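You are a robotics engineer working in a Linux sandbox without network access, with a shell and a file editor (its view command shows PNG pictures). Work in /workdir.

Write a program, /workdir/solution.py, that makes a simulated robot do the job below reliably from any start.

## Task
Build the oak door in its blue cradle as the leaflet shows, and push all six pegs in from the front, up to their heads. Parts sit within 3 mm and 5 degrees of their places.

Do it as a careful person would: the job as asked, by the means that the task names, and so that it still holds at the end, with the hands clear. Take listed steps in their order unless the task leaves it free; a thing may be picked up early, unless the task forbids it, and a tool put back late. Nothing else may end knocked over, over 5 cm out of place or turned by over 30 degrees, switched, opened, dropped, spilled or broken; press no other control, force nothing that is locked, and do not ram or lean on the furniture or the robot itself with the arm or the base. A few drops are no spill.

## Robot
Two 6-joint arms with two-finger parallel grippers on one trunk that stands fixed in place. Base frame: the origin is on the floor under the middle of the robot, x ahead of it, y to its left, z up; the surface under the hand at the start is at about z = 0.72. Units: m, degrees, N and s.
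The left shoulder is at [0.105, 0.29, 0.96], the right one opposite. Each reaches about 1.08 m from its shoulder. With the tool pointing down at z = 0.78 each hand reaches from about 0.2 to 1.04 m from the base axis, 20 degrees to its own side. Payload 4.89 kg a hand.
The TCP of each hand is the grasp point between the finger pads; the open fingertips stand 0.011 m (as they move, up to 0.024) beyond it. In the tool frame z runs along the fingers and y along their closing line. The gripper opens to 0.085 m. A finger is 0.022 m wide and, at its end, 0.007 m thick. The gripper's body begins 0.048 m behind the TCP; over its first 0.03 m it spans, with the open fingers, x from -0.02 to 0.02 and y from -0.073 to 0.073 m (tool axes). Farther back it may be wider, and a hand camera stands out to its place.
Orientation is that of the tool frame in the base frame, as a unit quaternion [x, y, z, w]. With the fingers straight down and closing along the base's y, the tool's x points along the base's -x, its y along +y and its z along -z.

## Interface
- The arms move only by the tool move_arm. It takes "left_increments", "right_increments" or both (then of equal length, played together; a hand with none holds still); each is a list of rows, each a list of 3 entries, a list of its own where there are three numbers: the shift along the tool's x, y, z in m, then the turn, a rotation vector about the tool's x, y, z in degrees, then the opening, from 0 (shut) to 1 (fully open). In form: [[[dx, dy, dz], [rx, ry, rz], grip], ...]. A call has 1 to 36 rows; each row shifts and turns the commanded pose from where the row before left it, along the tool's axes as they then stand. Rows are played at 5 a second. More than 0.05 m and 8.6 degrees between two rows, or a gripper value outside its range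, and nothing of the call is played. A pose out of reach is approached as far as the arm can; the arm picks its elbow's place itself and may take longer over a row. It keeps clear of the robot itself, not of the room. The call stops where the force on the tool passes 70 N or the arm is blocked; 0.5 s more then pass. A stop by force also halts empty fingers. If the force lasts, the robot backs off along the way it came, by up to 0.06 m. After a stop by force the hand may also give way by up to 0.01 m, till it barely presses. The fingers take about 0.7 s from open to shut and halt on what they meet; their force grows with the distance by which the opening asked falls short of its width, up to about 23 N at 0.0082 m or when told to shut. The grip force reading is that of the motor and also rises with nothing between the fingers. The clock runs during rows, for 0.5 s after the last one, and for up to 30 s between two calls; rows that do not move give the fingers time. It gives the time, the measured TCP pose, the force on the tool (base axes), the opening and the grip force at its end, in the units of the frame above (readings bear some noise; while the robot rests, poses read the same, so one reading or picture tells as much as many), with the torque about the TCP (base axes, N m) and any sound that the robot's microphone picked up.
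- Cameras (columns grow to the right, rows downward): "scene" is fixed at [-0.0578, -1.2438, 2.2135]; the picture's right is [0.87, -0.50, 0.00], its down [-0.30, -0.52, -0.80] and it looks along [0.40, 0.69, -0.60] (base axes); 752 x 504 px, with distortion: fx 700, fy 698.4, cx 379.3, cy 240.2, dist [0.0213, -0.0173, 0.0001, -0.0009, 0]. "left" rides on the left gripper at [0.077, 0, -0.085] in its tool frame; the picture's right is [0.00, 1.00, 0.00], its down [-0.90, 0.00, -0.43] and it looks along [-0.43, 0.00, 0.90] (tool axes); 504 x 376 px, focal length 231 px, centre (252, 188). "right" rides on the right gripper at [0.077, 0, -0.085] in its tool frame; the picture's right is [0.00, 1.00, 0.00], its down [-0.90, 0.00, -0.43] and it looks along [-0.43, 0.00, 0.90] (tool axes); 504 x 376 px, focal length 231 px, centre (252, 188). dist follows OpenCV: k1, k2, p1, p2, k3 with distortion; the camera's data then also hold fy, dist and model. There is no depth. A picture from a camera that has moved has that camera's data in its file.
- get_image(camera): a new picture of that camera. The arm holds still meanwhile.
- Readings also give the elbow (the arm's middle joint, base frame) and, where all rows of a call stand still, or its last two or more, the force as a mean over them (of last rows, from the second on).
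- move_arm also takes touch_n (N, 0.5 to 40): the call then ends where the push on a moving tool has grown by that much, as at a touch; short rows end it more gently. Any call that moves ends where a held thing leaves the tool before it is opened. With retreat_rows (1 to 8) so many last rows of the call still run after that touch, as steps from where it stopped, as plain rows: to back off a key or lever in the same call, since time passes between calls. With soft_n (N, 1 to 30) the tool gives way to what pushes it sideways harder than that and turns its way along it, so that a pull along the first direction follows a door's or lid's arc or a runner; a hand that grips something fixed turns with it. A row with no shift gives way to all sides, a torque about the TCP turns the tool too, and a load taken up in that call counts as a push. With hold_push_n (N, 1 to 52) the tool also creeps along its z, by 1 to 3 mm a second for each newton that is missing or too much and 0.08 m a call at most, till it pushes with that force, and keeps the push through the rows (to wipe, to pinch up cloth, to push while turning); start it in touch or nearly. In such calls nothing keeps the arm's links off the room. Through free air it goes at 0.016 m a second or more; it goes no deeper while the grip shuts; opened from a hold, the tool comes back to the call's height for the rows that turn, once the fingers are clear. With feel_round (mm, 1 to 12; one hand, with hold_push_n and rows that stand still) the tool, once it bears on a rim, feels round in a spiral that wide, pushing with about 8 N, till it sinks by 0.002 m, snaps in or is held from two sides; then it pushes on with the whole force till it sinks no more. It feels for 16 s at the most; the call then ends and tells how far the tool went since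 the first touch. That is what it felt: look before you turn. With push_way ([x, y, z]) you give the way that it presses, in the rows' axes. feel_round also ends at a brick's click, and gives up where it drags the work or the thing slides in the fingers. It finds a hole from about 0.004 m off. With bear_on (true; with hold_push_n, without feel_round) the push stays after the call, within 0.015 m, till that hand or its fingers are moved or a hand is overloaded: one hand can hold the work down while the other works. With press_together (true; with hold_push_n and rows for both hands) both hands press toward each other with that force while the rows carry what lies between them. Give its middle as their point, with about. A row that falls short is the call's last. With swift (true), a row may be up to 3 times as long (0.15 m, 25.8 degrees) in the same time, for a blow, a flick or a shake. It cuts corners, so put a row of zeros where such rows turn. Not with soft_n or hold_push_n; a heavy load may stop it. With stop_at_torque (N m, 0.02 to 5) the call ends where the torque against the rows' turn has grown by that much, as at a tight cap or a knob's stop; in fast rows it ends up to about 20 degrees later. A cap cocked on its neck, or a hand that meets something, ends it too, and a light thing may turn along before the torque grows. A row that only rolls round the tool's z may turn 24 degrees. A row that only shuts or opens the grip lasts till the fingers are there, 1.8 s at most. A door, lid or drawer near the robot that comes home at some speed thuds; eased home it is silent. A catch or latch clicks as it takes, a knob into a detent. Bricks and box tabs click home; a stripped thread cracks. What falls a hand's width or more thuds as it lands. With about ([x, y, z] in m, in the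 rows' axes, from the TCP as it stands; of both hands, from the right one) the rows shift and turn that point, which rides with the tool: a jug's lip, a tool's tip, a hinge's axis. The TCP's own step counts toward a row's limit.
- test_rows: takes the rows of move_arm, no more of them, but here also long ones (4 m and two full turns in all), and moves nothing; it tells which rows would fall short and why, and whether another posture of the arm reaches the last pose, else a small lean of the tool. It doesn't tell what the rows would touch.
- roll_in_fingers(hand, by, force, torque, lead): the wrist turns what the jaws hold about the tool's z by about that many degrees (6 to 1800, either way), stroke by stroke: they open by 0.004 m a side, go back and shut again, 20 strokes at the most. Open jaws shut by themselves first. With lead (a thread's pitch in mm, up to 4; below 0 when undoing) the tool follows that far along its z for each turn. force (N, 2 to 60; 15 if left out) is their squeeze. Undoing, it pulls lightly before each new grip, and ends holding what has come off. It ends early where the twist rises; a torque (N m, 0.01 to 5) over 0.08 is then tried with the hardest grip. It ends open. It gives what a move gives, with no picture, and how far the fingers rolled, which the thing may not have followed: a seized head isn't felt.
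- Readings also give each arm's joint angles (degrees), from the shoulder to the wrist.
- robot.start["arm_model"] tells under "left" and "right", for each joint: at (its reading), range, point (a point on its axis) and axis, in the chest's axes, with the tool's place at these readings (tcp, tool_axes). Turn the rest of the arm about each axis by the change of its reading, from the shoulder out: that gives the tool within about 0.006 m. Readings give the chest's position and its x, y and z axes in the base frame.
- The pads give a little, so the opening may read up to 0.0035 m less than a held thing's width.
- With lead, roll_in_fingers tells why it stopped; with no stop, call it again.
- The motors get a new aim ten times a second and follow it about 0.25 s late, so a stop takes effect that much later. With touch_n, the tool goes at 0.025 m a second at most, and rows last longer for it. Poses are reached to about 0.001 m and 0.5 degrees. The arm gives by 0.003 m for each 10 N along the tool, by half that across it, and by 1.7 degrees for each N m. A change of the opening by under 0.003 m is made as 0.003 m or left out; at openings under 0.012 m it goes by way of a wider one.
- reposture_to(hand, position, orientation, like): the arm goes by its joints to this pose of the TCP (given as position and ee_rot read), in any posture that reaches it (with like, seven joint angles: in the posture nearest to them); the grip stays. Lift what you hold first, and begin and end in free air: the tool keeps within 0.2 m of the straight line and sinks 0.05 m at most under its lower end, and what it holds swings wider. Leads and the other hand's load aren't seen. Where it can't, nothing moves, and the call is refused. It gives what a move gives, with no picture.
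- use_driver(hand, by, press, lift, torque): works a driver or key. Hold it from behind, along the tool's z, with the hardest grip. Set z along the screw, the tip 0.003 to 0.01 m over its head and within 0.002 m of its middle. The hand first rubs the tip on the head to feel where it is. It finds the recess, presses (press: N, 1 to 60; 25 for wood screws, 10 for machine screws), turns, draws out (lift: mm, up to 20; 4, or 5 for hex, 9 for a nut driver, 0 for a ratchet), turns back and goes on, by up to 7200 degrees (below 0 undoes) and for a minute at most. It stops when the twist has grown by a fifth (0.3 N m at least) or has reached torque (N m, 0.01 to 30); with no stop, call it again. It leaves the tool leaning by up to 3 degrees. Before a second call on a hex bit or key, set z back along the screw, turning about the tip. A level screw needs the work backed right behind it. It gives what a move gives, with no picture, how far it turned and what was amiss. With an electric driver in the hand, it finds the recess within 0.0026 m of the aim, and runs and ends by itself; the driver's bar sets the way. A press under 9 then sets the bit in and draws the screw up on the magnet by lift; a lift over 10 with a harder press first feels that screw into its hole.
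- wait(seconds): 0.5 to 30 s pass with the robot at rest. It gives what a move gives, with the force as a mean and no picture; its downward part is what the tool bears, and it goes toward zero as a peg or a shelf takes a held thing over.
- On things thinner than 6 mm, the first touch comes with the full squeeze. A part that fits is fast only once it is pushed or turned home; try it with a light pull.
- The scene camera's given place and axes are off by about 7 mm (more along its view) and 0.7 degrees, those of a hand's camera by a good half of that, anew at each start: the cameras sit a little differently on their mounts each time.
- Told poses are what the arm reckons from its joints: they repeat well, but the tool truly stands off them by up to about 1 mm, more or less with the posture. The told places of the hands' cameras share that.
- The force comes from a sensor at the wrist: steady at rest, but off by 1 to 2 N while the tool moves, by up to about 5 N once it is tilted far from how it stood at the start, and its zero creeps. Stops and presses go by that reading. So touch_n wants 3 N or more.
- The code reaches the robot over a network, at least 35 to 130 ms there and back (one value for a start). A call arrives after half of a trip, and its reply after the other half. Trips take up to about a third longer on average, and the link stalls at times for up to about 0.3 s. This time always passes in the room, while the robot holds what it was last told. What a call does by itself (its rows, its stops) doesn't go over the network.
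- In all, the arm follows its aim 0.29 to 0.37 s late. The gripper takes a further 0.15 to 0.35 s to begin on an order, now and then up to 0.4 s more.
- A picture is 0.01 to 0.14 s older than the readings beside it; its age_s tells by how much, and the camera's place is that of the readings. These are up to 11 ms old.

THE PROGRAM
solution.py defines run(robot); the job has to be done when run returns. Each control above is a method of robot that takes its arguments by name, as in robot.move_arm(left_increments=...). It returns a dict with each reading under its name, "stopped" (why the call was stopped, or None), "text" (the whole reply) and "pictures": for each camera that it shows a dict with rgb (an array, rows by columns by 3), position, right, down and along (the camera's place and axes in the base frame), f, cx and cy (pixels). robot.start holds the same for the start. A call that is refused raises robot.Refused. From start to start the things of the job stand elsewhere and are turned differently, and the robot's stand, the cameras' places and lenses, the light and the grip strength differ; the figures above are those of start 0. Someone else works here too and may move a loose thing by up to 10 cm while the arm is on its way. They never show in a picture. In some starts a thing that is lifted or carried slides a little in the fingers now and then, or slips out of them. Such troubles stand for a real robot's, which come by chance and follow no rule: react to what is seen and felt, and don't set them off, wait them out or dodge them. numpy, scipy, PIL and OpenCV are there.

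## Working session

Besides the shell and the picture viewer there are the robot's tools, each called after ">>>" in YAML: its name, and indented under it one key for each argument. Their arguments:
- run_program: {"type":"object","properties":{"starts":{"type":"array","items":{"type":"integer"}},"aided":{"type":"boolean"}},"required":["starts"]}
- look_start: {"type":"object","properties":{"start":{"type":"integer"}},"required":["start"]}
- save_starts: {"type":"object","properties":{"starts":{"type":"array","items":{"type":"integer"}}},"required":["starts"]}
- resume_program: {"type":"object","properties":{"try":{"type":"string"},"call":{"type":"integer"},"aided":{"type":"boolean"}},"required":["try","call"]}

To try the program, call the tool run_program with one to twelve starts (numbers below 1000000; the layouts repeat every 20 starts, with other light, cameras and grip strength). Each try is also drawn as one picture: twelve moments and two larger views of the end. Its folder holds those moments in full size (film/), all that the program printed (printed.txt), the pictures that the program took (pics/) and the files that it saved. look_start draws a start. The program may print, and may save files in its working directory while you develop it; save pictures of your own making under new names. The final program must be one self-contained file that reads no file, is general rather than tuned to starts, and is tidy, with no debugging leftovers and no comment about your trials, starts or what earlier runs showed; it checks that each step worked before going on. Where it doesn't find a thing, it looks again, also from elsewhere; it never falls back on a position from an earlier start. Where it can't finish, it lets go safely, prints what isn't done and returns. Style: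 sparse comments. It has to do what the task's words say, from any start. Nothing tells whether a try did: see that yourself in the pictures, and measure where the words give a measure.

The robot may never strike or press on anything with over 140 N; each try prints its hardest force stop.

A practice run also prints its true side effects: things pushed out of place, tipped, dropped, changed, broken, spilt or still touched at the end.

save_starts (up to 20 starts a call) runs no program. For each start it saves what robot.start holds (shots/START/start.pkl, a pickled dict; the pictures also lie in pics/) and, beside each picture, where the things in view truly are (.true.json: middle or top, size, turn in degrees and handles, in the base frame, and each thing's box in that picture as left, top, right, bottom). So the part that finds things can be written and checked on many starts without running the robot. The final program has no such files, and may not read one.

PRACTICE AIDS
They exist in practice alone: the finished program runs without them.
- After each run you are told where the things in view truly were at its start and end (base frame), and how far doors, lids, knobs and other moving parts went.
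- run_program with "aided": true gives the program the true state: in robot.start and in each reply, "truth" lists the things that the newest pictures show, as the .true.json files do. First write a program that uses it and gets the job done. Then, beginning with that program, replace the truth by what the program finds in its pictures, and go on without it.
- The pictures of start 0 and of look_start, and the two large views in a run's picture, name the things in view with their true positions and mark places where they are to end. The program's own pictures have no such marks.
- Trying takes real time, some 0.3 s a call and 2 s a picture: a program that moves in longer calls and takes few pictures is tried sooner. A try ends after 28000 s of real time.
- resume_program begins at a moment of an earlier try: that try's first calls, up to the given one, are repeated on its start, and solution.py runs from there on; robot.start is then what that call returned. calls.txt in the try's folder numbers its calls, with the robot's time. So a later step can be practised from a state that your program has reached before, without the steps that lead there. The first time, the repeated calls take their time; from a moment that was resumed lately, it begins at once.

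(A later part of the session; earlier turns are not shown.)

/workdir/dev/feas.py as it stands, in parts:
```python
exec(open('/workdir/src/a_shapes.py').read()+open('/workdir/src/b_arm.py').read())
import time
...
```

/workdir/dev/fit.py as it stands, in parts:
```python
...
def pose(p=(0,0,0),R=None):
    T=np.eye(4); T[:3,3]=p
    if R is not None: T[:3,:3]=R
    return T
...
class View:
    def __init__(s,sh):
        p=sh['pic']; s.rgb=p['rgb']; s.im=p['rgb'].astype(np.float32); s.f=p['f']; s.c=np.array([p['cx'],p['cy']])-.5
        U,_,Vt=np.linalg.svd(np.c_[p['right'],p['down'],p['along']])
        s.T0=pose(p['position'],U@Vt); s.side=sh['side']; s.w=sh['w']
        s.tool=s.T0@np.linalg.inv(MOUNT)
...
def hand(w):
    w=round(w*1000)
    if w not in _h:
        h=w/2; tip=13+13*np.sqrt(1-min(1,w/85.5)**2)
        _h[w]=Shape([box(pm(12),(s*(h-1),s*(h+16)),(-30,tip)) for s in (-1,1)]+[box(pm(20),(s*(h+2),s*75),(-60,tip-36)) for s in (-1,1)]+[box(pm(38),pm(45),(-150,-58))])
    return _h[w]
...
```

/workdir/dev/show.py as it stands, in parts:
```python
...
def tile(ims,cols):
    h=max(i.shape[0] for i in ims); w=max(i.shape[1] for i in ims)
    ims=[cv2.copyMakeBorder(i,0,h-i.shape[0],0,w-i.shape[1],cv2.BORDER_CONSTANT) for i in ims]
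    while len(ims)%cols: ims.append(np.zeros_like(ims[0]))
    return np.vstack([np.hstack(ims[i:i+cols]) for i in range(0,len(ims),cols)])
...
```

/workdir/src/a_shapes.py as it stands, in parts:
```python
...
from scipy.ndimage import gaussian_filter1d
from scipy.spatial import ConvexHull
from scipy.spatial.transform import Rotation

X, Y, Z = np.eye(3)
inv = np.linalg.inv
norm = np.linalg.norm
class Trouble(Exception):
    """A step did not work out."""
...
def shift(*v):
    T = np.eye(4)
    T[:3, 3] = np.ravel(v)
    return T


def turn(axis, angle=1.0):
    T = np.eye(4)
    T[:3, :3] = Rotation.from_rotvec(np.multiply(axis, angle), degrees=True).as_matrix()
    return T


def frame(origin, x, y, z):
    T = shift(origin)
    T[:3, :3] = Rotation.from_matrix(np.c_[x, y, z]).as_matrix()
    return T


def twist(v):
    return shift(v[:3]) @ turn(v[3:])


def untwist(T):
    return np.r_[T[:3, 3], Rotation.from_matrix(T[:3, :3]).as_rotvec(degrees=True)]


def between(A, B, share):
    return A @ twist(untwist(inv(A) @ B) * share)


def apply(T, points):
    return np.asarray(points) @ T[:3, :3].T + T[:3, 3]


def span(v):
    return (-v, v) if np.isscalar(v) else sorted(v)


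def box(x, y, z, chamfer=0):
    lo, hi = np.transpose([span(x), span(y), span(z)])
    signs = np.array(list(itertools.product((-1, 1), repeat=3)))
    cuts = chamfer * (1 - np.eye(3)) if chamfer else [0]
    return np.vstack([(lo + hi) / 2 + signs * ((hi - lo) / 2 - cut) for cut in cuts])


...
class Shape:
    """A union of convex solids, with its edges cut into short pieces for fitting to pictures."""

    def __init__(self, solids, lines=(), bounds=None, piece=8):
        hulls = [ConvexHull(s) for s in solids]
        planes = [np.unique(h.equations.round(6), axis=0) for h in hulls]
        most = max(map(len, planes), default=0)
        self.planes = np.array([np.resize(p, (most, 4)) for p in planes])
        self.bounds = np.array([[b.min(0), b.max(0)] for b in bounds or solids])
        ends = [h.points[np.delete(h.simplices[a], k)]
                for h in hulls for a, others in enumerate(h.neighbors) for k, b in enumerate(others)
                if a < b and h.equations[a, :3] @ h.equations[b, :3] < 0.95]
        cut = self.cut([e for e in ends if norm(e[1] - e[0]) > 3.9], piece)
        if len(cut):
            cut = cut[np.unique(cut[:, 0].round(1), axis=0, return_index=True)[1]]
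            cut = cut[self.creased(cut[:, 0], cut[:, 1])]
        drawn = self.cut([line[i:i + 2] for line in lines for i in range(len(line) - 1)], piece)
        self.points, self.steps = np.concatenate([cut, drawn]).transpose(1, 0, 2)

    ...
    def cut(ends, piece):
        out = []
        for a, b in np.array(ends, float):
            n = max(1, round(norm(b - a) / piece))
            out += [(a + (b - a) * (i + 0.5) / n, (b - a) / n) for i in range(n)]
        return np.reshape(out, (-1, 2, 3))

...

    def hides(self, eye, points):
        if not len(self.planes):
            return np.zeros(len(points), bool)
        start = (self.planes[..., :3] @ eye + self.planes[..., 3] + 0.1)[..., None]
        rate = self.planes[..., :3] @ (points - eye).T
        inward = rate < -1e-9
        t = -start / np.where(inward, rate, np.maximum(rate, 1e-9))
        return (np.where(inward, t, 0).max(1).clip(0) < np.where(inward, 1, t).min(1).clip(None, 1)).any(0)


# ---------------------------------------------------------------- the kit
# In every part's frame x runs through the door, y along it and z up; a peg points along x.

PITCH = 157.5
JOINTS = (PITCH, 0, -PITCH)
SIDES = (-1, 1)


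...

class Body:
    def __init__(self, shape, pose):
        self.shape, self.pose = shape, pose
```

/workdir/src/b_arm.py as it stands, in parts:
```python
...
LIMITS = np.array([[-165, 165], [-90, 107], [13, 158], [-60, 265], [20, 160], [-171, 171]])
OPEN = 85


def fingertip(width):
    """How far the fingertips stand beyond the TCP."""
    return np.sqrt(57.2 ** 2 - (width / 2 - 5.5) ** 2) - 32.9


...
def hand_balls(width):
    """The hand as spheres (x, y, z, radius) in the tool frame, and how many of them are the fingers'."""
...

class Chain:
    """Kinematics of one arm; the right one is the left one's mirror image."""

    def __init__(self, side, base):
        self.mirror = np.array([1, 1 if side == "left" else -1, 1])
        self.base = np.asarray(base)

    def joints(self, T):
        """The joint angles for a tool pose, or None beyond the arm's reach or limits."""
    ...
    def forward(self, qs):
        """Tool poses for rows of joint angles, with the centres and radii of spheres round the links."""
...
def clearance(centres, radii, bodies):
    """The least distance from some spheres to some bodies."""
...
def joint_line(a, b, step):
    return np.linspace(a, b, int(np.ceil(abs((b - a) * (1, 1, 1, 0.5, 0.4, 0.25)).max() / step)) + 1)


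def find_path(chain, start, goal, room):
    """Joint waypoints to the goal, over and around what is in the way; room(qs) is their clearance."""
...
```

View /workdir/v/a.png

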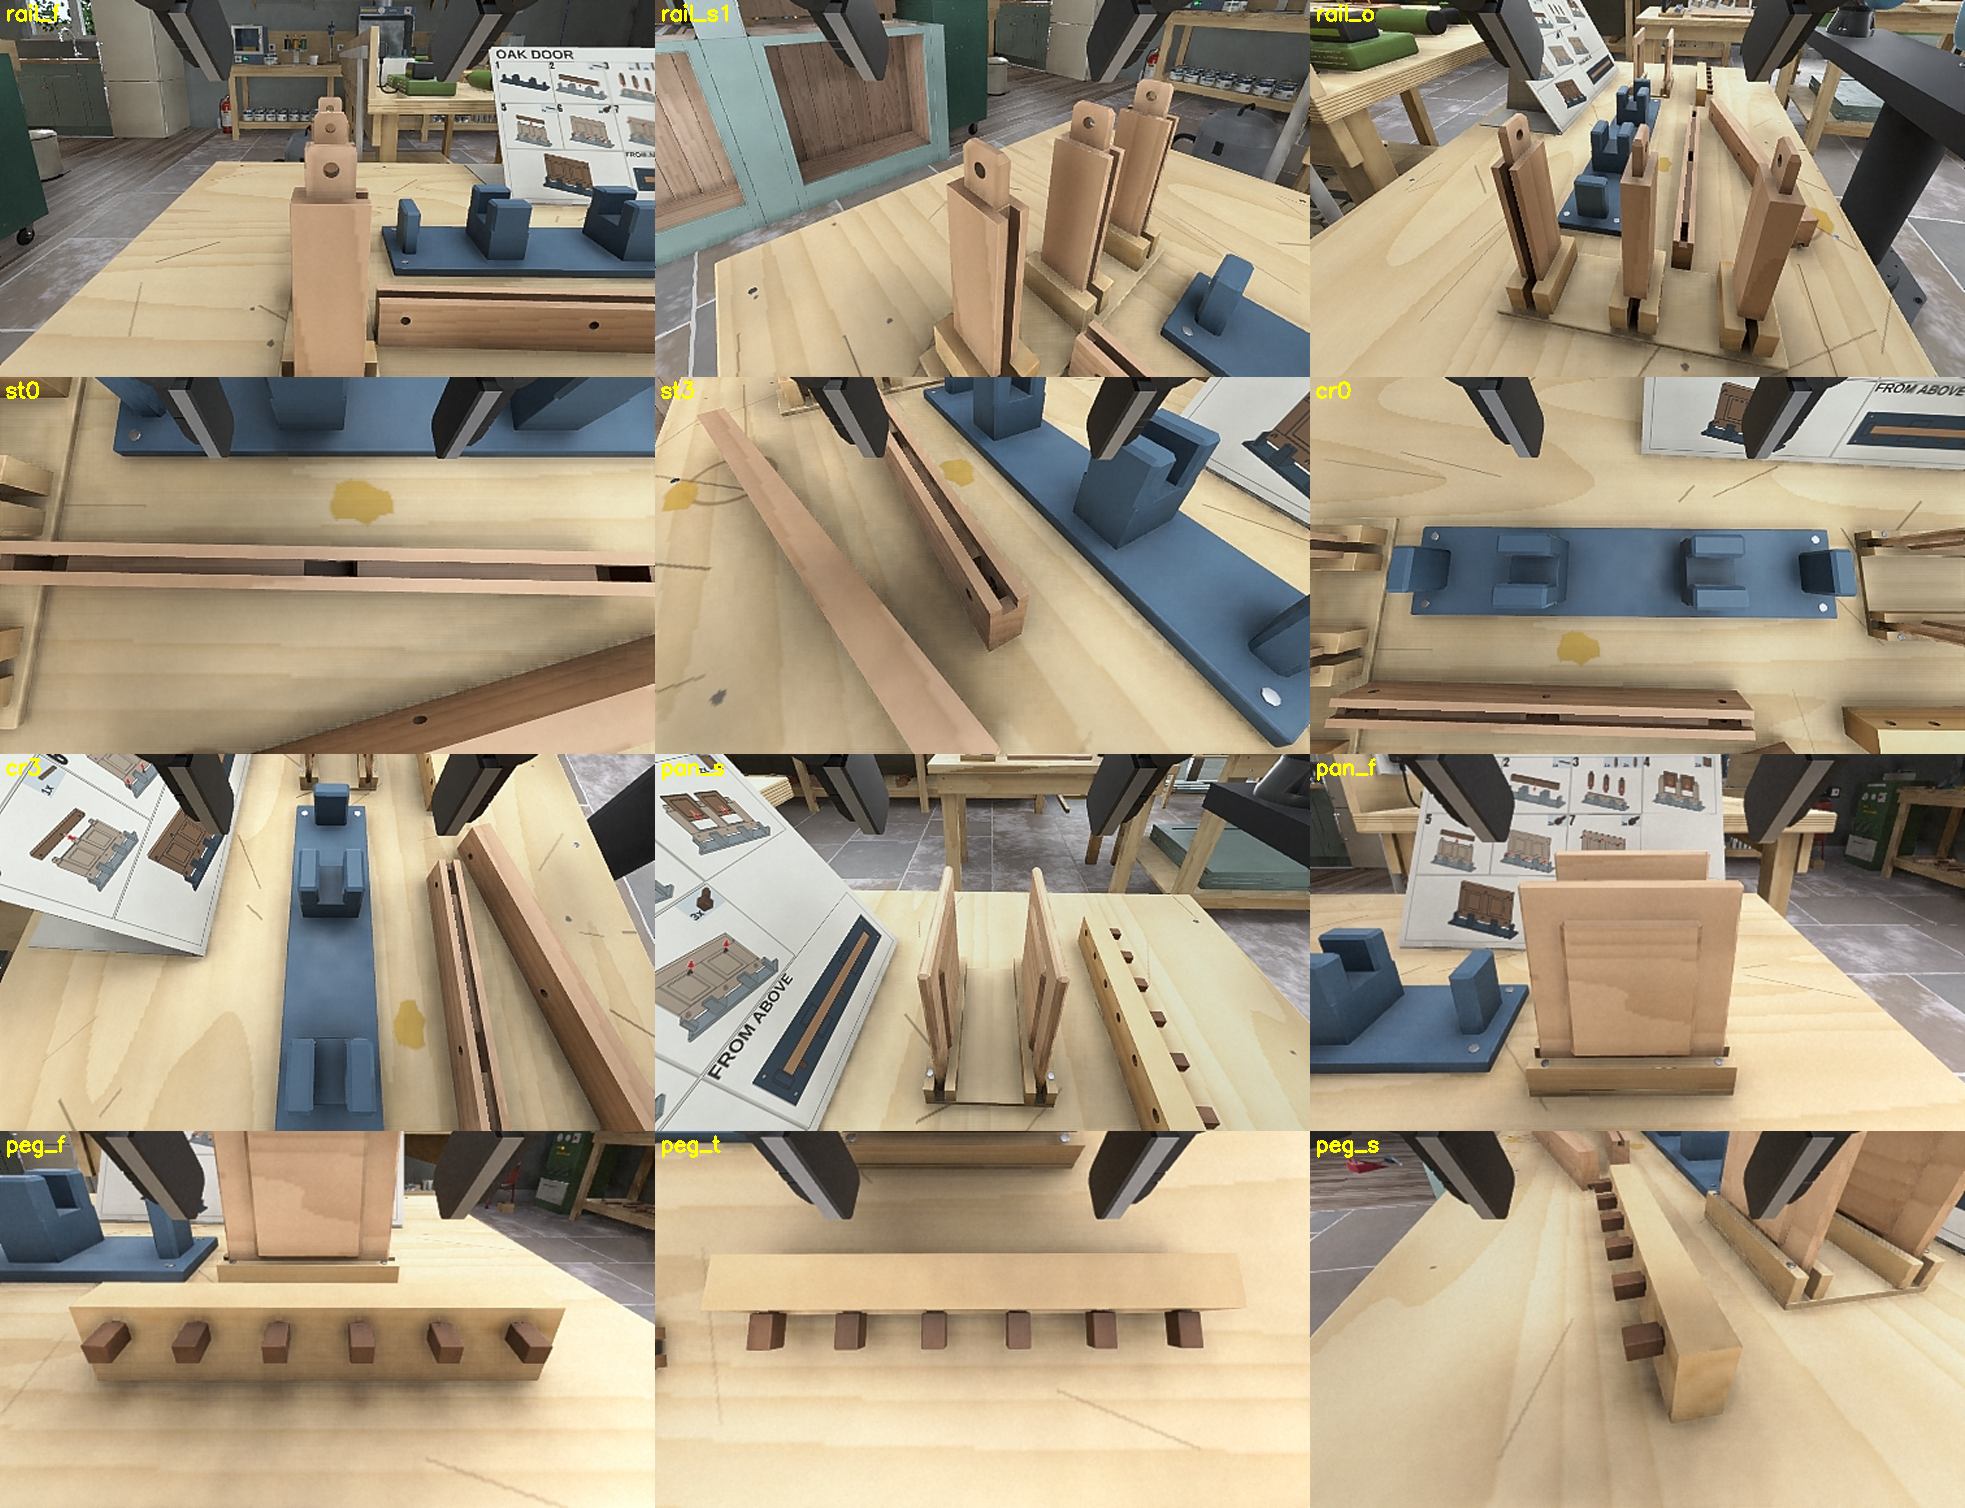

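View /workdir/v/b.png

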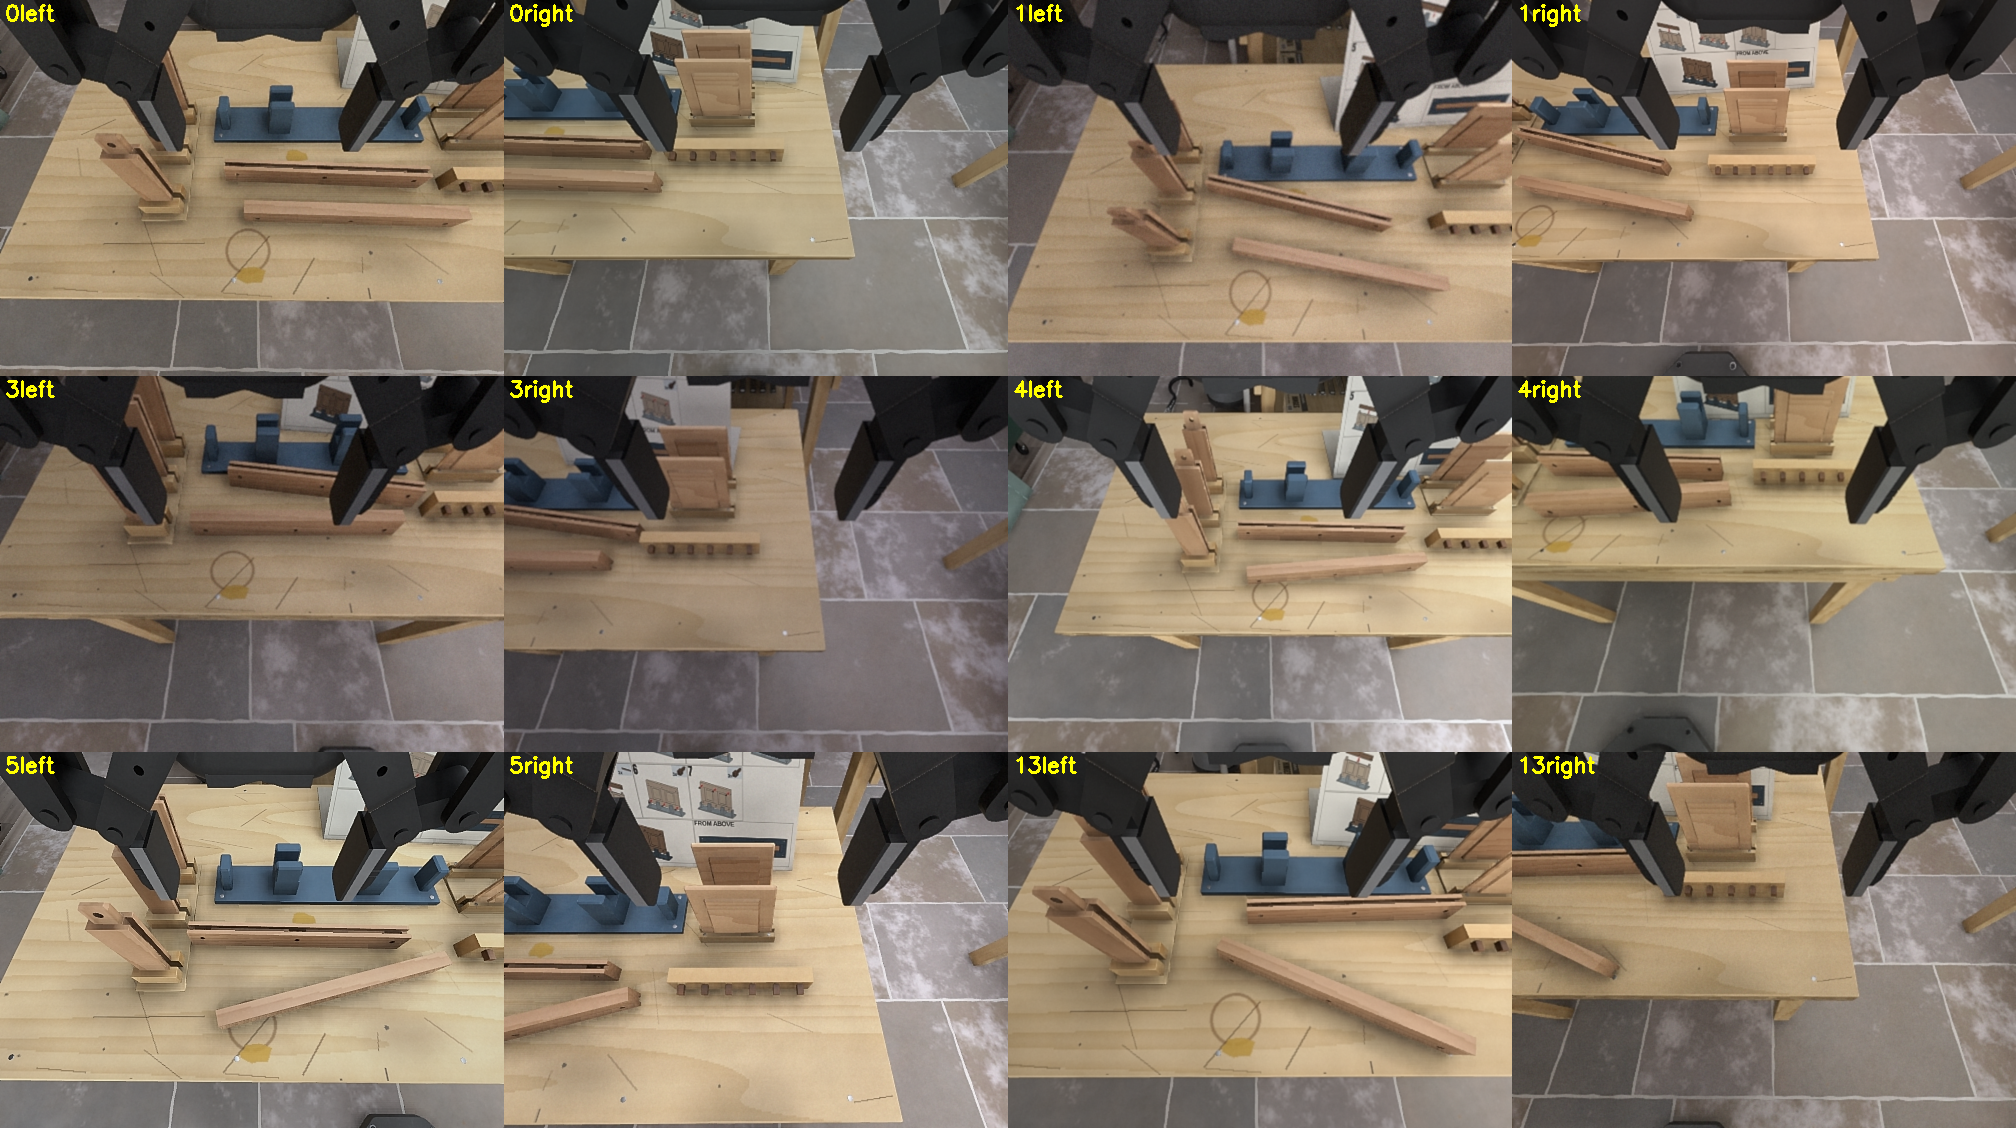

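```bash
cd /workdir && python3 - <<'E'
import re
s=open('src/a_shapes.py').read()
old=s[s.index("        hulls = [ConvexHull(s) for s in solids]"):s.index("        ends = [h.points")]
new='''        hulls = [ConvexHull(s) for s in solids]
        planes = [np.unique(h.equations.round(6), axis=0) for h in hulls]
        self.planes = np.array([np.resize(p, (max(map(len, planes)), 4)) for p in planes])
        self.bounds = np.array([[b.min(0), b.max(0)] for b in bounds or solids])
        self.lo, self.hi = self.bounds[:, 0].min(0), self.bounds[:, 1].max(0)
        self.corners = box(*zip(self.lo, self.hi))
        self.crate = np.r_[np.c_[np.eye(3), -self.hi], np.c_[-np.eye(3), self.lo]][None]
'''
s=s.replace(old,new)
old=s[s.index("    def hides(self, eye, points):"):s.index("# ---------------------------------------------------------------- the kit")]
new='''    def hides(self, eye, points):
        hit = np.ones(len(points), bool)
        for planes in (self.crate, self.planes):
            start = (planes[..., :3] @ eye + planes[..., 3] + 0.1)[..., None]
            rate = planes[..., :3] @ (points[hit] - eye).T
            inward = rate < -1e-9
            t = -start / np.where(inward, rate, np.maximum(rate, 1e-9))
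            hit[hit] = (np.where(inward, t, 0).max(1).clip(0) < np.where(inward, 1, t).min(1).clip(None, 1)).any(0)
        return hit


class Body:
    def __init__(self, shape, pose):
        self.shape, self.pose = shape, pose


'''
s=s.replace(old,new)
s=s[:s.rindex("\n\nclass Body:")]
s=s.replace('''    def __init__(self, solids, lines=(), bounds=None, piece=8):''','''    def __init__(self, solids, lines=(), bounds=None, piece=8, edged=True):''')
s=s.replace('''        cut = self.cut([e for e in ends if norm(e[1] - e[0]) > 3.9], piece)''','''        cut = self.cut([e for e in ends if edged and norm(e[1] - e[0]) > 3.9], piece)''')
open('src/a_shapes.py','w').write(s)
E
cat > src/c_vision.py <<'E'


# ---------------------------------------------------------------- fitting shapes to pictures

ARM_ERROR = (0.5, 0.1)
COARSE, FINE = (4, 3, 2, 1.5, 1, 1), (2, 1.5, 1, 0.8)


@lru_cache(None)
def hand_shape(width):
    """What a hand hides from the cameras, with the edges of its pads as lines."""
    half, tip = width / 2, fingertip(width)
    solids, lines = [box(38, 42, (-240, -78)), box(20, 45, (-78, -48))], []
    for s in SIDES:
        solids += [box(11, (s * half, s * (half + 8)), (tip - 38, tip + 1)),
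                   box(11, (s * (half + 8), s * (half + 16)), (tip - 38, tip)),
                   box(21, (s * (half + 1), s * (half + 36)), (tip - 90, tip - 35))]
        lines += [[(11, s * (half + 1.5), tip - 37.7), (11, s * (half + 1.5), tip - 6.7)],
                  [(11, s * (half + 6.65), tip - 37.7), (11, s * (half + 6.65), tip - 13.7)],
                  [(11, s * (half + 1.5), tip - 37.7), (11, s * (half + 6.65), tip - 37.7)]]
    return Shape(solids, lines, piece=4, edged=False)


def camera_pose(picture):
    return frame(np.multiply(picture["position"], 1000), picture["right"], picture["down"], picture["along"])


class View:
    """A picture from a hand's camera, with the pose of that hand."""

    def __init__(self, picture, mount, hands):
        self.image = np.asarray(picture["rgb"], np.float32)
        self.focal, self.centre = picture["f"], np.array([picture["cx"], picture["cy"]]) - 0.5
        self.mount, self.hands, self.hand = mount, hands, hands[0]

    def camera(self):
        return self.hand.pose @ self.mount.pose

    def project(self, points):
        local = apply(inv(self.camera()), points)
        return local[..., :2] / np.maximum(local[..., 2:], 1) * self.focal + self.centre

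    def hidden(self, points, bodies):
        eye, hit = self.camera()[:3, 3], np.zeros(len(points), bool)
        for body in bodies:
            into = inv(body.pose)
            hit[~hit] = body.shape.hides(apply(into, eye), apply(into, points[~hit]))
        return hit

    def shows(self, points, bodies):
        pixels = self.project(points)
        shown = ((pixels > 5) & (pixels < np.subtract(self.image.shape[1::-1], 6))).all(1)
        shown[shown] = ~self.hidden(points[shown], self.hands + bodies)
        return shown

    def covered(self, bodies):
        """A mask of the pixels that these bodies take up."""
        rows, columns = self.image.shape[:2]
        pixels = np.dstack(np.meshgrid(np.arange(0.5, columns, 2), np.arange(0.5, rows, 2)))
        rays = np.c_[(pixels.reshape(-1, 2) - self.centre) / self.focal, np.ones(pixels.size // 2)]
        mask = self.hidden(apply(self.camera(), 2000 * rays), bodies).reshape(pixels.shape[:2])
        return cv2.dilate(cv2.resize(mask.astype(np.float32), (columns, rows)), np.ones((3, 3)))

    def edges(self, points, steps, reach):
        """For each piece of edge: the nearest edge in the picture, its normal and how clear it is."""
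        pixels, along = self.project(points), self.project(points + steps / 2) - self.project(points - steps / 2)
        length = norm(along, axis=1) + 1e-6
        normals = along[:, ::-1] * (-1, 1) / length[:, None]
        offsets = np.arange(-2 * reach - 2, 2 * reach + 2.01, 0.25)
        grid = (pixels[:, None, None] + along[:, None, None] * np.linspace(-0.4, 0.4, 7)[:, None, None]
                + normals[:, None, None] * offsets[:, None]).astype(np.float32).reshape(len(points), -1, 2)
        samples = cv2.remap(self.image, grid, None, cv2.INTER_CUBIC, borderMode=cv2.BORDER_REPLICATE)
        profile = samples.reshape(len(points), 7, -1, 3).mean(1)
        slope = 4 * norm(gaussian_filter1d(profile, 2, axis=1, order=1, mode="nearest"), axis=2)
        before, here, after = slope[:, :-2], slope[:, 1:-1], slope[:, 2:]
        merit = here * ((here > before) & (here >= after)) * np.exp(-0.5 * (offsets[1:-1] / reach) ** 2)
        best = np.arange(len(points)), merit.argmax(1)
        before, here, after = before[best], here[best], after[best]
        offset = offsets[1:-1][best[1]] + (before - after) / np.minimum(before - 2 * here + after, -1e-6) / 8
        clear = np.clip((here - 4) / 25, 0, 1) * (merit[best] > 0)
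        return np.where(clear > 0, offset, 0), normals, clear, np.clip((length - 1) / 6, 0, 1)

    def match(self, body, scene, reach):
        points, steps = apply(body.pose, body.shape.points), body.shape.steps @ body.pose[:3, :3].T
        if body is not self.hand:
            shown = self.shows(points, scene)
            points, steps = points[shown], steps[shown]
        return (points, *self.edges(points, steps, reach)) if len(points) else None


def spread(sigma):
    return np.repeat(sigma, 6 // len(sigma)).astype(float)


def fit(views, loose, scene, anchors=(), reaches=FINE, arm_error=ARM_ERROR):
    """Moves the loose bodies, given with how far they may be off, until their edges lie on those seen."""
    bodies = [b for b in loose if b.shape] + list(anchors)
    scene = list(dict.fromkeys(scene + bodies))
    loose = {**loose, **{view.hand: arm_error for view in views}}
    slot = {body: slice(6 * i, 6 * i + 6) for i, body in enumerate(loose)}
    prior = np.concatenate([spread(sigma) ** -2 for sigma in loose.values()])
    first = {body: inv(body.pose) for body in loose}
    for reach in reaches:
        rows = [np.zeros((0, len(prior) + 2))]
        for view in views:
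            camera = view.camera()
            for body in bodies + [view.hand] * (view.mount in loose):
                found = view.match(body, scene, reach)
                if found is None:
                    continue
                points, offsets, normals, clear, size = found
                local = apply(inv(camera), points)
                pull = np.c_[normals, -(normals * local[:, :2]).sum(1) / local[:, 2]] * view.focal / local[:, 2:]
                block = np.c_[np.zeros((len(points), len(prior))), offsets, clear * size]
                for mover, T, sign in ((body, body.pose, 1), (view.hand, view.hand.pose, -1), (view.mount, camera, -1)):
                    if mover in loose:
                        g = pull @ camera[:3, :3].T @ T[:3, :3]
                        block[:, slot[mover]] += sign * np.c_[g, np.radians(np.cross(apply(inv(T), points), g))]
                rows.append(block)
        rows = np.vstack(rows)
        J, offsets, weights = rows[:, :-2], rows[:, -2], rows[:, -1]
        moved, step = np.concatenate([untwist(first[b] @ b.pose) for b in loose]), np.zeros(len(prior))
        for _ in range(6):
            weighted = J.T * (4 * weights / (1 + ((J @ step - offsets) / (0.45 * reach)) ** 2) ** 2)
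            step = np.linalg.solve(weighted @ J + np.diag(prior), weighted @ offsets - prior * moved)
        for body in loose:
            body.pose = body.pose @ twist(step[slot[body]])


def support(views, body, scene):
    """The share of a body's edges that the pictures bear out, and how many pieces of edge do so."""
    good = total = 0
    for view in views:
        found = view.match(body, list(dict.fromkeys(scene + [body])), 1)
        if found:
            _, offsets, _, clear, size = found
            good += (np.sqrt(clear) * np.exp(-(offsets / 0.8) ** 2)) @ size
            total += size.sum()
    return good / (total + 1), good
E
cat > src/d_hand.py <<'E'


# ---------------------------------------------------------------- moving a hand

class Hand:
    def __init__(self, robot, side):
        self.robot, self.side = robot, side
        start = robot.start
        self.chain = Chain(side, 1000 * np.add(start["chest position"], start["arm_model"][side]["point"][0]))
        self.read(start)
        self.aim, self.opening = self.pose, OPEN
        self.mount = Body(None, inv(self.pose) @ camera_pose(start["pictures"][side]))
        self.other = self.load = self.hold = None

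    def read(self, reply):
        def get(name):
            return np.array(reply[f"{self.side}_{name}"], float)

        self.pose = shift(1000 * get("position"))
        self.pose[:3, :3] = Rotation.from_quat(get("ee_rot")).as_matrix()
        self.force, self.width = get("contact_force"), 1000 * float(get("gripper_width"))
        self.angles = np.delete(get("joint angles"), 2)

    def look(self, picture=None):
        picture = picture or self.robot.get_image(camera=self.side)["pictures"][self.side]
        return View(picture, self.mount, [Body(hand_shape(round(h.width)), h.pose) for h in (self, self.other)])

    def viewpoint(self, point, heading, dip, distance):
        """The tool pose from which a point shows well clear of the fingers."""
        sight = shift(point) @ turn(Z, heading) @ turn(Y, dip) @ shift(-distance * X)
        return sight @ turn(Y, -16) @ frame(0 * X, Y, Z, X) @ inv(self.mount.pose)

    def play(self, poses, **options):
        """Sends a row for each pose; gives the reason if the robot stopped short."""
        steps = [untwist(inv(a) @ b) for a, b in zip([self.aim] + poses, poses)]
        rows = [[(s[:3] / 1000).tolist(), s[3:].tolist(), self.opening / OPEN] for s in steps]
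        stopped = None
        for i in range(0, len(rows), 36):
            reply = self.robot.move_arm(**{f"{self.side}_increments": rows[i:i + 36]}, **options)
            self.read(reply)
            stopped = reply["stopped"]
            if stopped:
                break
        self.aim = self.pose if stopped else poses[-1]
        if self.load:
            self.load.pose = self.pose @ self.hold
        return stopped

    def follow(self, path, pace, **options):
        """Moves along closely spaced poses at up to pace mm a row, easing in and out."""
        steps = np.array([untwist(inv(a) @ b) for a, b in zip(path, path[1:])])
        rows = np.r_[0, np.cumsum(np.maximum(norm(steps[:, :3], axis=1) / pace, norm(steps[:, 3:], axis=1) / 7))]
        count = int(np.ceil(rows[-1] + 1.01))
        speed = np.r_[0.5, np.ones(count - 2), 0.5]
        marks = np.interp(np.cumsum(speed) / speed.sum() * rows[-1], rows, np.arange(len(path)))
        at = np.minimum(marks.astype(int), len(path) - 2)
        return self.play([between(path[i], path[i + 1], m - i) for i, m in zip(at, marks)] + path[-1:], **options)

    def slide(self, goal, pace=12, **options):
        if any(self.chain.joints(between(self.aim, goal, t)) is None for t in (0.5, 1)):
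            raise Trouble(f"the {self.side} hand can't reach that far")
        return self.follow([self.aim, goal], pace, **options)

    def set_opening(self, width):
        self.opening = float(np.clip(width, 0, OPEN))
        return self.play([self.aim] * 4)

    def room(self, qs, bodies, width=None, load=None):
        """The clearance of the arm, its hand and its load at some joint angles."""
        balls = hand_balls(round(width or max(self.width, self.opening)))[0]
        centres, radii = self.chain.balls(qs, balls if load is None else np.r_[balls, load])
        others, sizes = self.other.chain.balls([self.other.angles], ROUGH_HAND)
        gap = (cdist(centres, others) - sizes).min(1) - radii
        return min(clearance(centres, radii, bodies), gap.min() - 25)

    def route(self, goal, bodies):
        q = self.chain.joints(goal)
        load = carried_balls(self.load.shape, self.hold) if self.load else None
        bodies = [b for b in bodies if b is not self.load]
        return None if q is None else find_path(self.chain, self.angles, q, lambda qs: self.room(qs, bodies, load=load))

    def travel(self, goal, bodies):
        route = self.route(goal, bodies)
        if route is None:
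            raise Trouble(f"the {self.side} hand has no free way")
        for a, b in zip(route, route[1:]):
            path = [self.aim] + list(self.chain.forward(joint_line(a, b, 1.5)[1:])[0])
            stopped = self.follow(path, 25 if self.load else 40) if len(path) > 1 else None
            if stopped:
                raise Trouble(f"the {self.side} hand was stopped: {stopped}")
        self.aim = between(self.aim, self.pose, 0.4)
E
python3 - <<'E'
s=open('/workdir/src/a_shapes.py').read()
s=s.replace("from scipy.spatial import ConvexHull\n","from scipy.spatial import ConvexHull\nfrom scipy.spatial.distance import cdist\n")
open('/workdir/src/a_shapes.py','w').write(s)
s=open('/workdir/src/b_arm.py').read()
s=s.replace('''OPEN = 85
''','''OPEN = 85
ROUGH_HAND = np.array([(0, 0, -10, 55), (0, 0, -70, 75), (75, 0, -100, 35), (0, 0, -140, 50), (0, 0, -200, 45)])
''')
s=s.replace('''class Chain:''','''def carried_balls(shape, pose):
    """Spheres along the edges of a held part."""
    points = [a + (b - a) * t for lo, hi in shape.bounds for a, b in itertools.combinations(box(*zip(lo, hi)), 2)
              if np.count_nonzero(a != b) == 1 for t in np.linspace(0, 1, int(norm(b - a) // 25) + 2)]
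    points = np.unique(np.round(points, 1), axis=0)
    return np.c_[apply(pose, points), np.zeros(len(points))]


class Chain:''')
open('/workdir/src/b_arm.py','w').write(s)
E
cat > src/e_find.py <<'E'


# ---------------------------------------------------------------- finding things by their colour

CELL = 4


def chroma(view):
    r, g, b = np.log(cv2.GaussianBlur(view.image, (0, 0), 0.8) + 4).transpose(2, 0, 1)
    return r - g, g - b


def blue(view, table):
    red, yellow = chroma(view)
    return np.clip((-red - yellow - 0.25) / 0.15, 0, 1)


def oak(view, table):
    """How much redder than the table each pixel is."""
    red, yellow = chroma(view)
    hue = red - 0.75 * yellow
    patch = np.c_[np.mgrid[-280:60:10, -500:500:10].reshape(2, -1).T, np.zeros(3400)]
    patch = apply(table, patch)
    column, row = view.project(patch[view.shows(patch, [])]).round().astype(int).T
    wooden = (red + yellow)[row, column] > 0.15
    if wooden.sum() < 20:
        return np.zeros_like(hue)
    plain_hue = np.percentile(hue[row, column][wooden], 40)
    plain_warmth = np.percentile((red + yellow)[row, column][wooden], 40)
    return np.clip((hue - plain_hue - 0.05) / 0.06, 0, 1) * np.clip((red + yellow - plain_warmth + 0.2) / 0.1, 0, 1)


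class Search:
    """Looks for resting shapes in the space that all views show in one colour."""

    def __init__(self, views, colour, table, area, known=()):
        self.views, self.table = views, table
        self.grid = np.dstack(np.meshgrid(*(np.arange(*span(side), CELL) for side in area), [0])).reshape(
            -1, len(np.arange(*span(area[0]), CELL)), 3)
        self.colours = [colour(view, table) for view in views]
        self.free = [1 - view.covered(view.hands + list(known)) for view in views]

    def exclude(self, body):
        self.free = [free * (1 - view.covered([body])) for view, free in zip(self.views, self.free)]

    def layer(self, height):
        points, sums = apply(self.table, self.grid + height * Z), 0
        for view, colour, free in zip(self.views, self.colours, self.free):
            sums += cv2.remap(np.dstack([colour * free, free]), view.project(points).astype(np.float32), None, 1)
        return (sums[..., 0] / (sums[..., 1] + 0.15)) ** 3

    def candidates(self, shape, rest, yaws, count=3):
        """The likeliest poses, with their scores, of a shape that rests like this at some of these yaws."""
        lo, hi = np.sort(apply(rest, shape.corners), axis=0)[[0, -1]]
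        heights = np.linspace(lo[2], hi[2], 9)[[2, 4, 6, 7]]
        filled = np.mean([self.layer(h) for h in heights], 0)
        above = self.layer(hi[2] + 14)
        half = np.maximum((hi - lo)[:2] / 2, CELL)
        size = int((norm(half) + 14) / CELL) + 1
        cells = np.dstack(np.meshgrid(*[np.arange(-size, size + 1) * CELL] * 2))
        scores = []
        for yaw in yaws:
            out = (abs(cells @ turn(Z, yaw)[:2, :2]) - half).max(2)
            inside = np.clip(0.5 - out / CELL, 0, 1)
            around = np.clip(2 - abs(out - 8) / CELL, 0, 1)
            inside, around = inside / inside.sum(), around / around.sum()
            scores.append(cv2.filter2D(filled, -1, inside - 0.7 * around) - 0.5 * cv2.filter2D(above, -1, inside))
        best, found = np.max(scores, 0), []
        for _ in range(count):
            cell = np.unravel_index(best.argmax(), best.shape)
            yaw = yaws[np.argmax([score[cell] for score in scores])]
            found.append((best[cell], self.table @ shift(self.grid[cell]) @ turn(Z, yaw) @ rest))
            best[norm(self.grid - self.grid[cell], axis=2) < 20] = -1
        return found
E
cat > dev/collect.py <<'E'

import pickle
def run(robot):
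    hands=[Hand(robot,s) for s in ("left","right")]
    hands[0].other,hands[1].other=hands[1],hands[0]
    views=[h.look(robot.start["pictures"][h.side]) for h in hands]
    table=shift(0,0,720)
    s,C=Search(views,blue,table,((450,1150),800)).candidates(Shape([box(45,215,(0,14))]),np.eye(4),np.arange(-90,90,5),1)[0]
    print(s,untwist(C).round())
    C=shift(C[:3,3])
    room=[Body(Shape([box(900,900,(-100,215)),box((80,900),900,(0,290))]),C)]
    names=['L0','R0']
    for h,sg in zip(hands,(1,-1)):
        h.other.travel(shift(h.other.chain.base+(340,-60*sg,150))@turn(Y,180),room)
        plan=[((-70,230,60),-75,45,380),((-90,130,40),-35,55,400),((-80,0,30),0,68,390),((-70,-60,30),30,52,420)] if sg>0 else [((-70,-300,50),75,45,380),((-90,-200,30),40,55,400),((-90,-280,30),0,60,360),((-70,-90,30),5,52,430)]
        for p,az,el,d in plan:
            for daz,de,dd in sorted(itertools.product((0,-15,15,-30,30,-45,45),(0,-8,-16),(0,60,120)),key=lambda v:abs(v[0])/15+abs(v[1])/8+v[2]/60):
                T=h.viewpoint(apply(C,p),az+daz,el+de,d+dd); q=h.chain.joints(T)
                if q is not None and h.room([q],room)>15 and h.route(T,room):
                    h.travel(T,room); views.append(h.look()); names.append(h.side[0]+str(len(names))); print(h.side,p,daz,de,dd,untwist(inv(T)@h.pose).round(2)); break
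            else: print('skip',h.side,p)
    pickle.dump([dict(rgb=v.image.astype(np.uint8),f=v.focal,c=v.centre,side=int(v.mount is hands[1].mount),mount=v.mount.pose,hands=[b.pose for b in v.hands]) for v in views],open('survey.pkl','wb'))
E
cat src/a_shapes.py src/b_arm.py src/c_vision.py src/d_hand.py src/e_find.py > /tmp/lib.py
cat > dev/t1.py <<'E'
exec(open('/tmp/lib.py').read())
import pickle,time
class R: pass
OFF={0:(0,0),1:(-50,-250),15:(-50,-250),2:(-50,-50),11:(-50,-50),3:(0,-100),4:(0,-500),5:(-150,50),13:(0,-200),19:(0,-200),**{k:(-50,-150) for k in (6,10,16,17)}}
for k in range(20):
    robot=R(); robot.start=pickle.load(open(f'/workdir/shots/{k}/start.pkl','rb'))
    hands=[Hand(robot,s) for s in ("left","right")]
    hands[0].other,hands[1].other=hands[1],hands[0]
    views=[h.look(robot.start["pictures"][h.side]) for h in hands]
    t=time.time()
    c=Search(views,blue,shift(0,0,720),((450,1150),800)).candidates(Shape([box(45,215,(0,14))]),np.eye(4),np.arange(-90,90,5),1)
    o=OFF.get(k,(0,0))
    print(k,[(round(float(s),2),(untwist(C)-[890+o[0],350+o[1],720,0,0,0]).round()) for s,C in c],round(time.time()-t,2),hands[0].pose[:3,3],hands[1].pose[:3,3])
E
python3 dev/t1.py
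```

```text
0 [(0.1, array([ 0., -2.,  0.,  0.,  0.,  0.]))] 0.37 [ 632.2  476.6 1024. ] [ 558.9  -42.6 1035.8]
1 [(0.16, array([2., 8., 0., 0., 0., 0.]))] 0.32 [ 640.8  222.7 1083.6] [ 512.  -229.  1097.4]
2 [(0.05, array([14., 12.,  0.,  0.,  0.,  0.]))] 0.33 [ 613.   437.8 1098.6] [ 550.9 -103.3 1095.5]
3 [(0.16, array([20., 78.,  0.,  0.,  0., -5.]))] 0.33 [541.7 360.2 994.5] [ 588.4 -184.9 1062.8]
4 [(0.24, array([ 8., -6.,  0.,  0.,  0.,  0.]))] 0.32 [ 560.5   10.7 1091.8] [ 456.  -385.6 1005.2]
5 [(0.29, array([-2., -8.,  0.,  0.,  0.,  0.]))] 0.32 [ 520.2  539.4 1004.2] [ 558.2   49.7 1042.5]
6 [(0.12, array([22., -4.,  0.,  0.,  0., -5.]))] 0.32 [ 581.2  366.8 1038.1] [ 533.4 -172.  1065.2]
7 [(0.06, array([ 0., 10.,  0.,  0.,  0.,  0.]))] 0.32 [ 573.6  389.2 1074.4] [ 555.9  -73.8 1027.2]
8 [(0.25, array([ 8., 10.,  0.,  0.,  0.,  0.]))] 0.33 [ 531.9  403.6 1005.3] [ 554.8  -77.5 1072.4]
9 [(0.23, array([12., 30.,  0.,  0.,  0., -5.]))] 0.33 [ 485.3  402.6 1043.6] [ 555.5  -75.6 1047. ]
10 [(0.04, array([14.,  8.,  0.,  0.,  0.,  0.]))] 0.33 [ 501.   250.6 1075.9] [ 582.2 -210.5 1100.5]
11 [(0.3, array([6., 0., 0., 0., 0., 0.]))] 0.32 [ 697.3  401.7 1017. ] [ 641.   -85.5 1003. ]
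12 [(0.0, array([244.,  54.,   0.,   0.,   0., -85.]))] 0.32 [ 590.8  548.9 1074.1] [ 548.4 -116.  1056.9]
13 [(0.12, array([ 8., -2.,  0.,  0.,  0.,  0.]))] 0.33 [660.7 255.9 998.1] [ 554.7 -258.1 1001.4]
14 [(0.03, array([ 8.,  2.,  0.,  0.,  0., -5.]))] 0.33 [ 501.2  374.2 1042.6] [ 559.5  -30.5 1036.5]
15 [(0.08, array([6., 4., 0., 0., 0., 0.]))] 0.32 [ 509.   234.5 1084.9] [ 524.2 -198.8 1067.8]
16 [(0.3, array([2., 4., 0., 0., 0., 0.]))] 0.32 [514.  224.1 999.6] [ 544.4 -133.2 1073.1]
17 [(0.05, array([2., 0., 0., 0., 0., 0.]))] 0.31 [ 524.6  351.1 1005.2] [ 526.  -192.5 1016. ]
18 [(0.18, array([-4., -2.,  0.,  0.,  0.,  0.]))] 0.31 [ 552.6  433.6 1059.7] [601.7 -32.9 993. ]
19 [(0.17, array([16., 42.,  0.,  0.,  0.,  5.]))] 0.31 [ 505.8  241.4 1090. ] [ 546.6 -243.4 1070.1]
```

```bash
cd /workdir && cat > dev/t2.py <<'E'
exec(open('/tmp/lib.py').read())
import pickle,time,sys
sys.path.insert(0,'/workdir/dev'); from show import tile
class R: pass
OFF={0:(0,0),1:(-50,-250),15:(-50,-250),2:(-50,-50),11:(-50,-50),3:(0,-100),4:(0,-500),5:(-150,50),13:(0,-200),19:(0,-200),**{k:(-50,-150) for k in (6,10,16,17)}}
ims=[]
for k in (12,14,10,3,2,17):
    robot=R(); robot.start=pickle.load(open(f'/workdir/shots/{k}/start.pkl','rb'))
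    hands=[Hand(robot,s) for s in ("left","right")]
    hands[0].other,hands[1].other=hands[1],hands[0]
    views=[h.look(robot.start["pictures"][h.side]) for h in hands]
    o=OFF.get(k,(0,0)); C=shift(890+o[0],350+o[1],720)
    for v in views:
        m=np.dstack([blue(v,C),v.covered(v.hands)*.4,oak(v,C)])*255
        ims+=[cv2.rotate(x.astype(np.uint8),cv2.ROTATE_180) for x in (v.image[:,:,::-1],m)]
cv2.imwrite('/workdir/v/a.png',cv2.resize(tile(ims,4),None,fx=.8,fy=.8,interpolation=cv2.INTER_AREA))
E
python3 dev/t2.py
```

```text
(no output)
```

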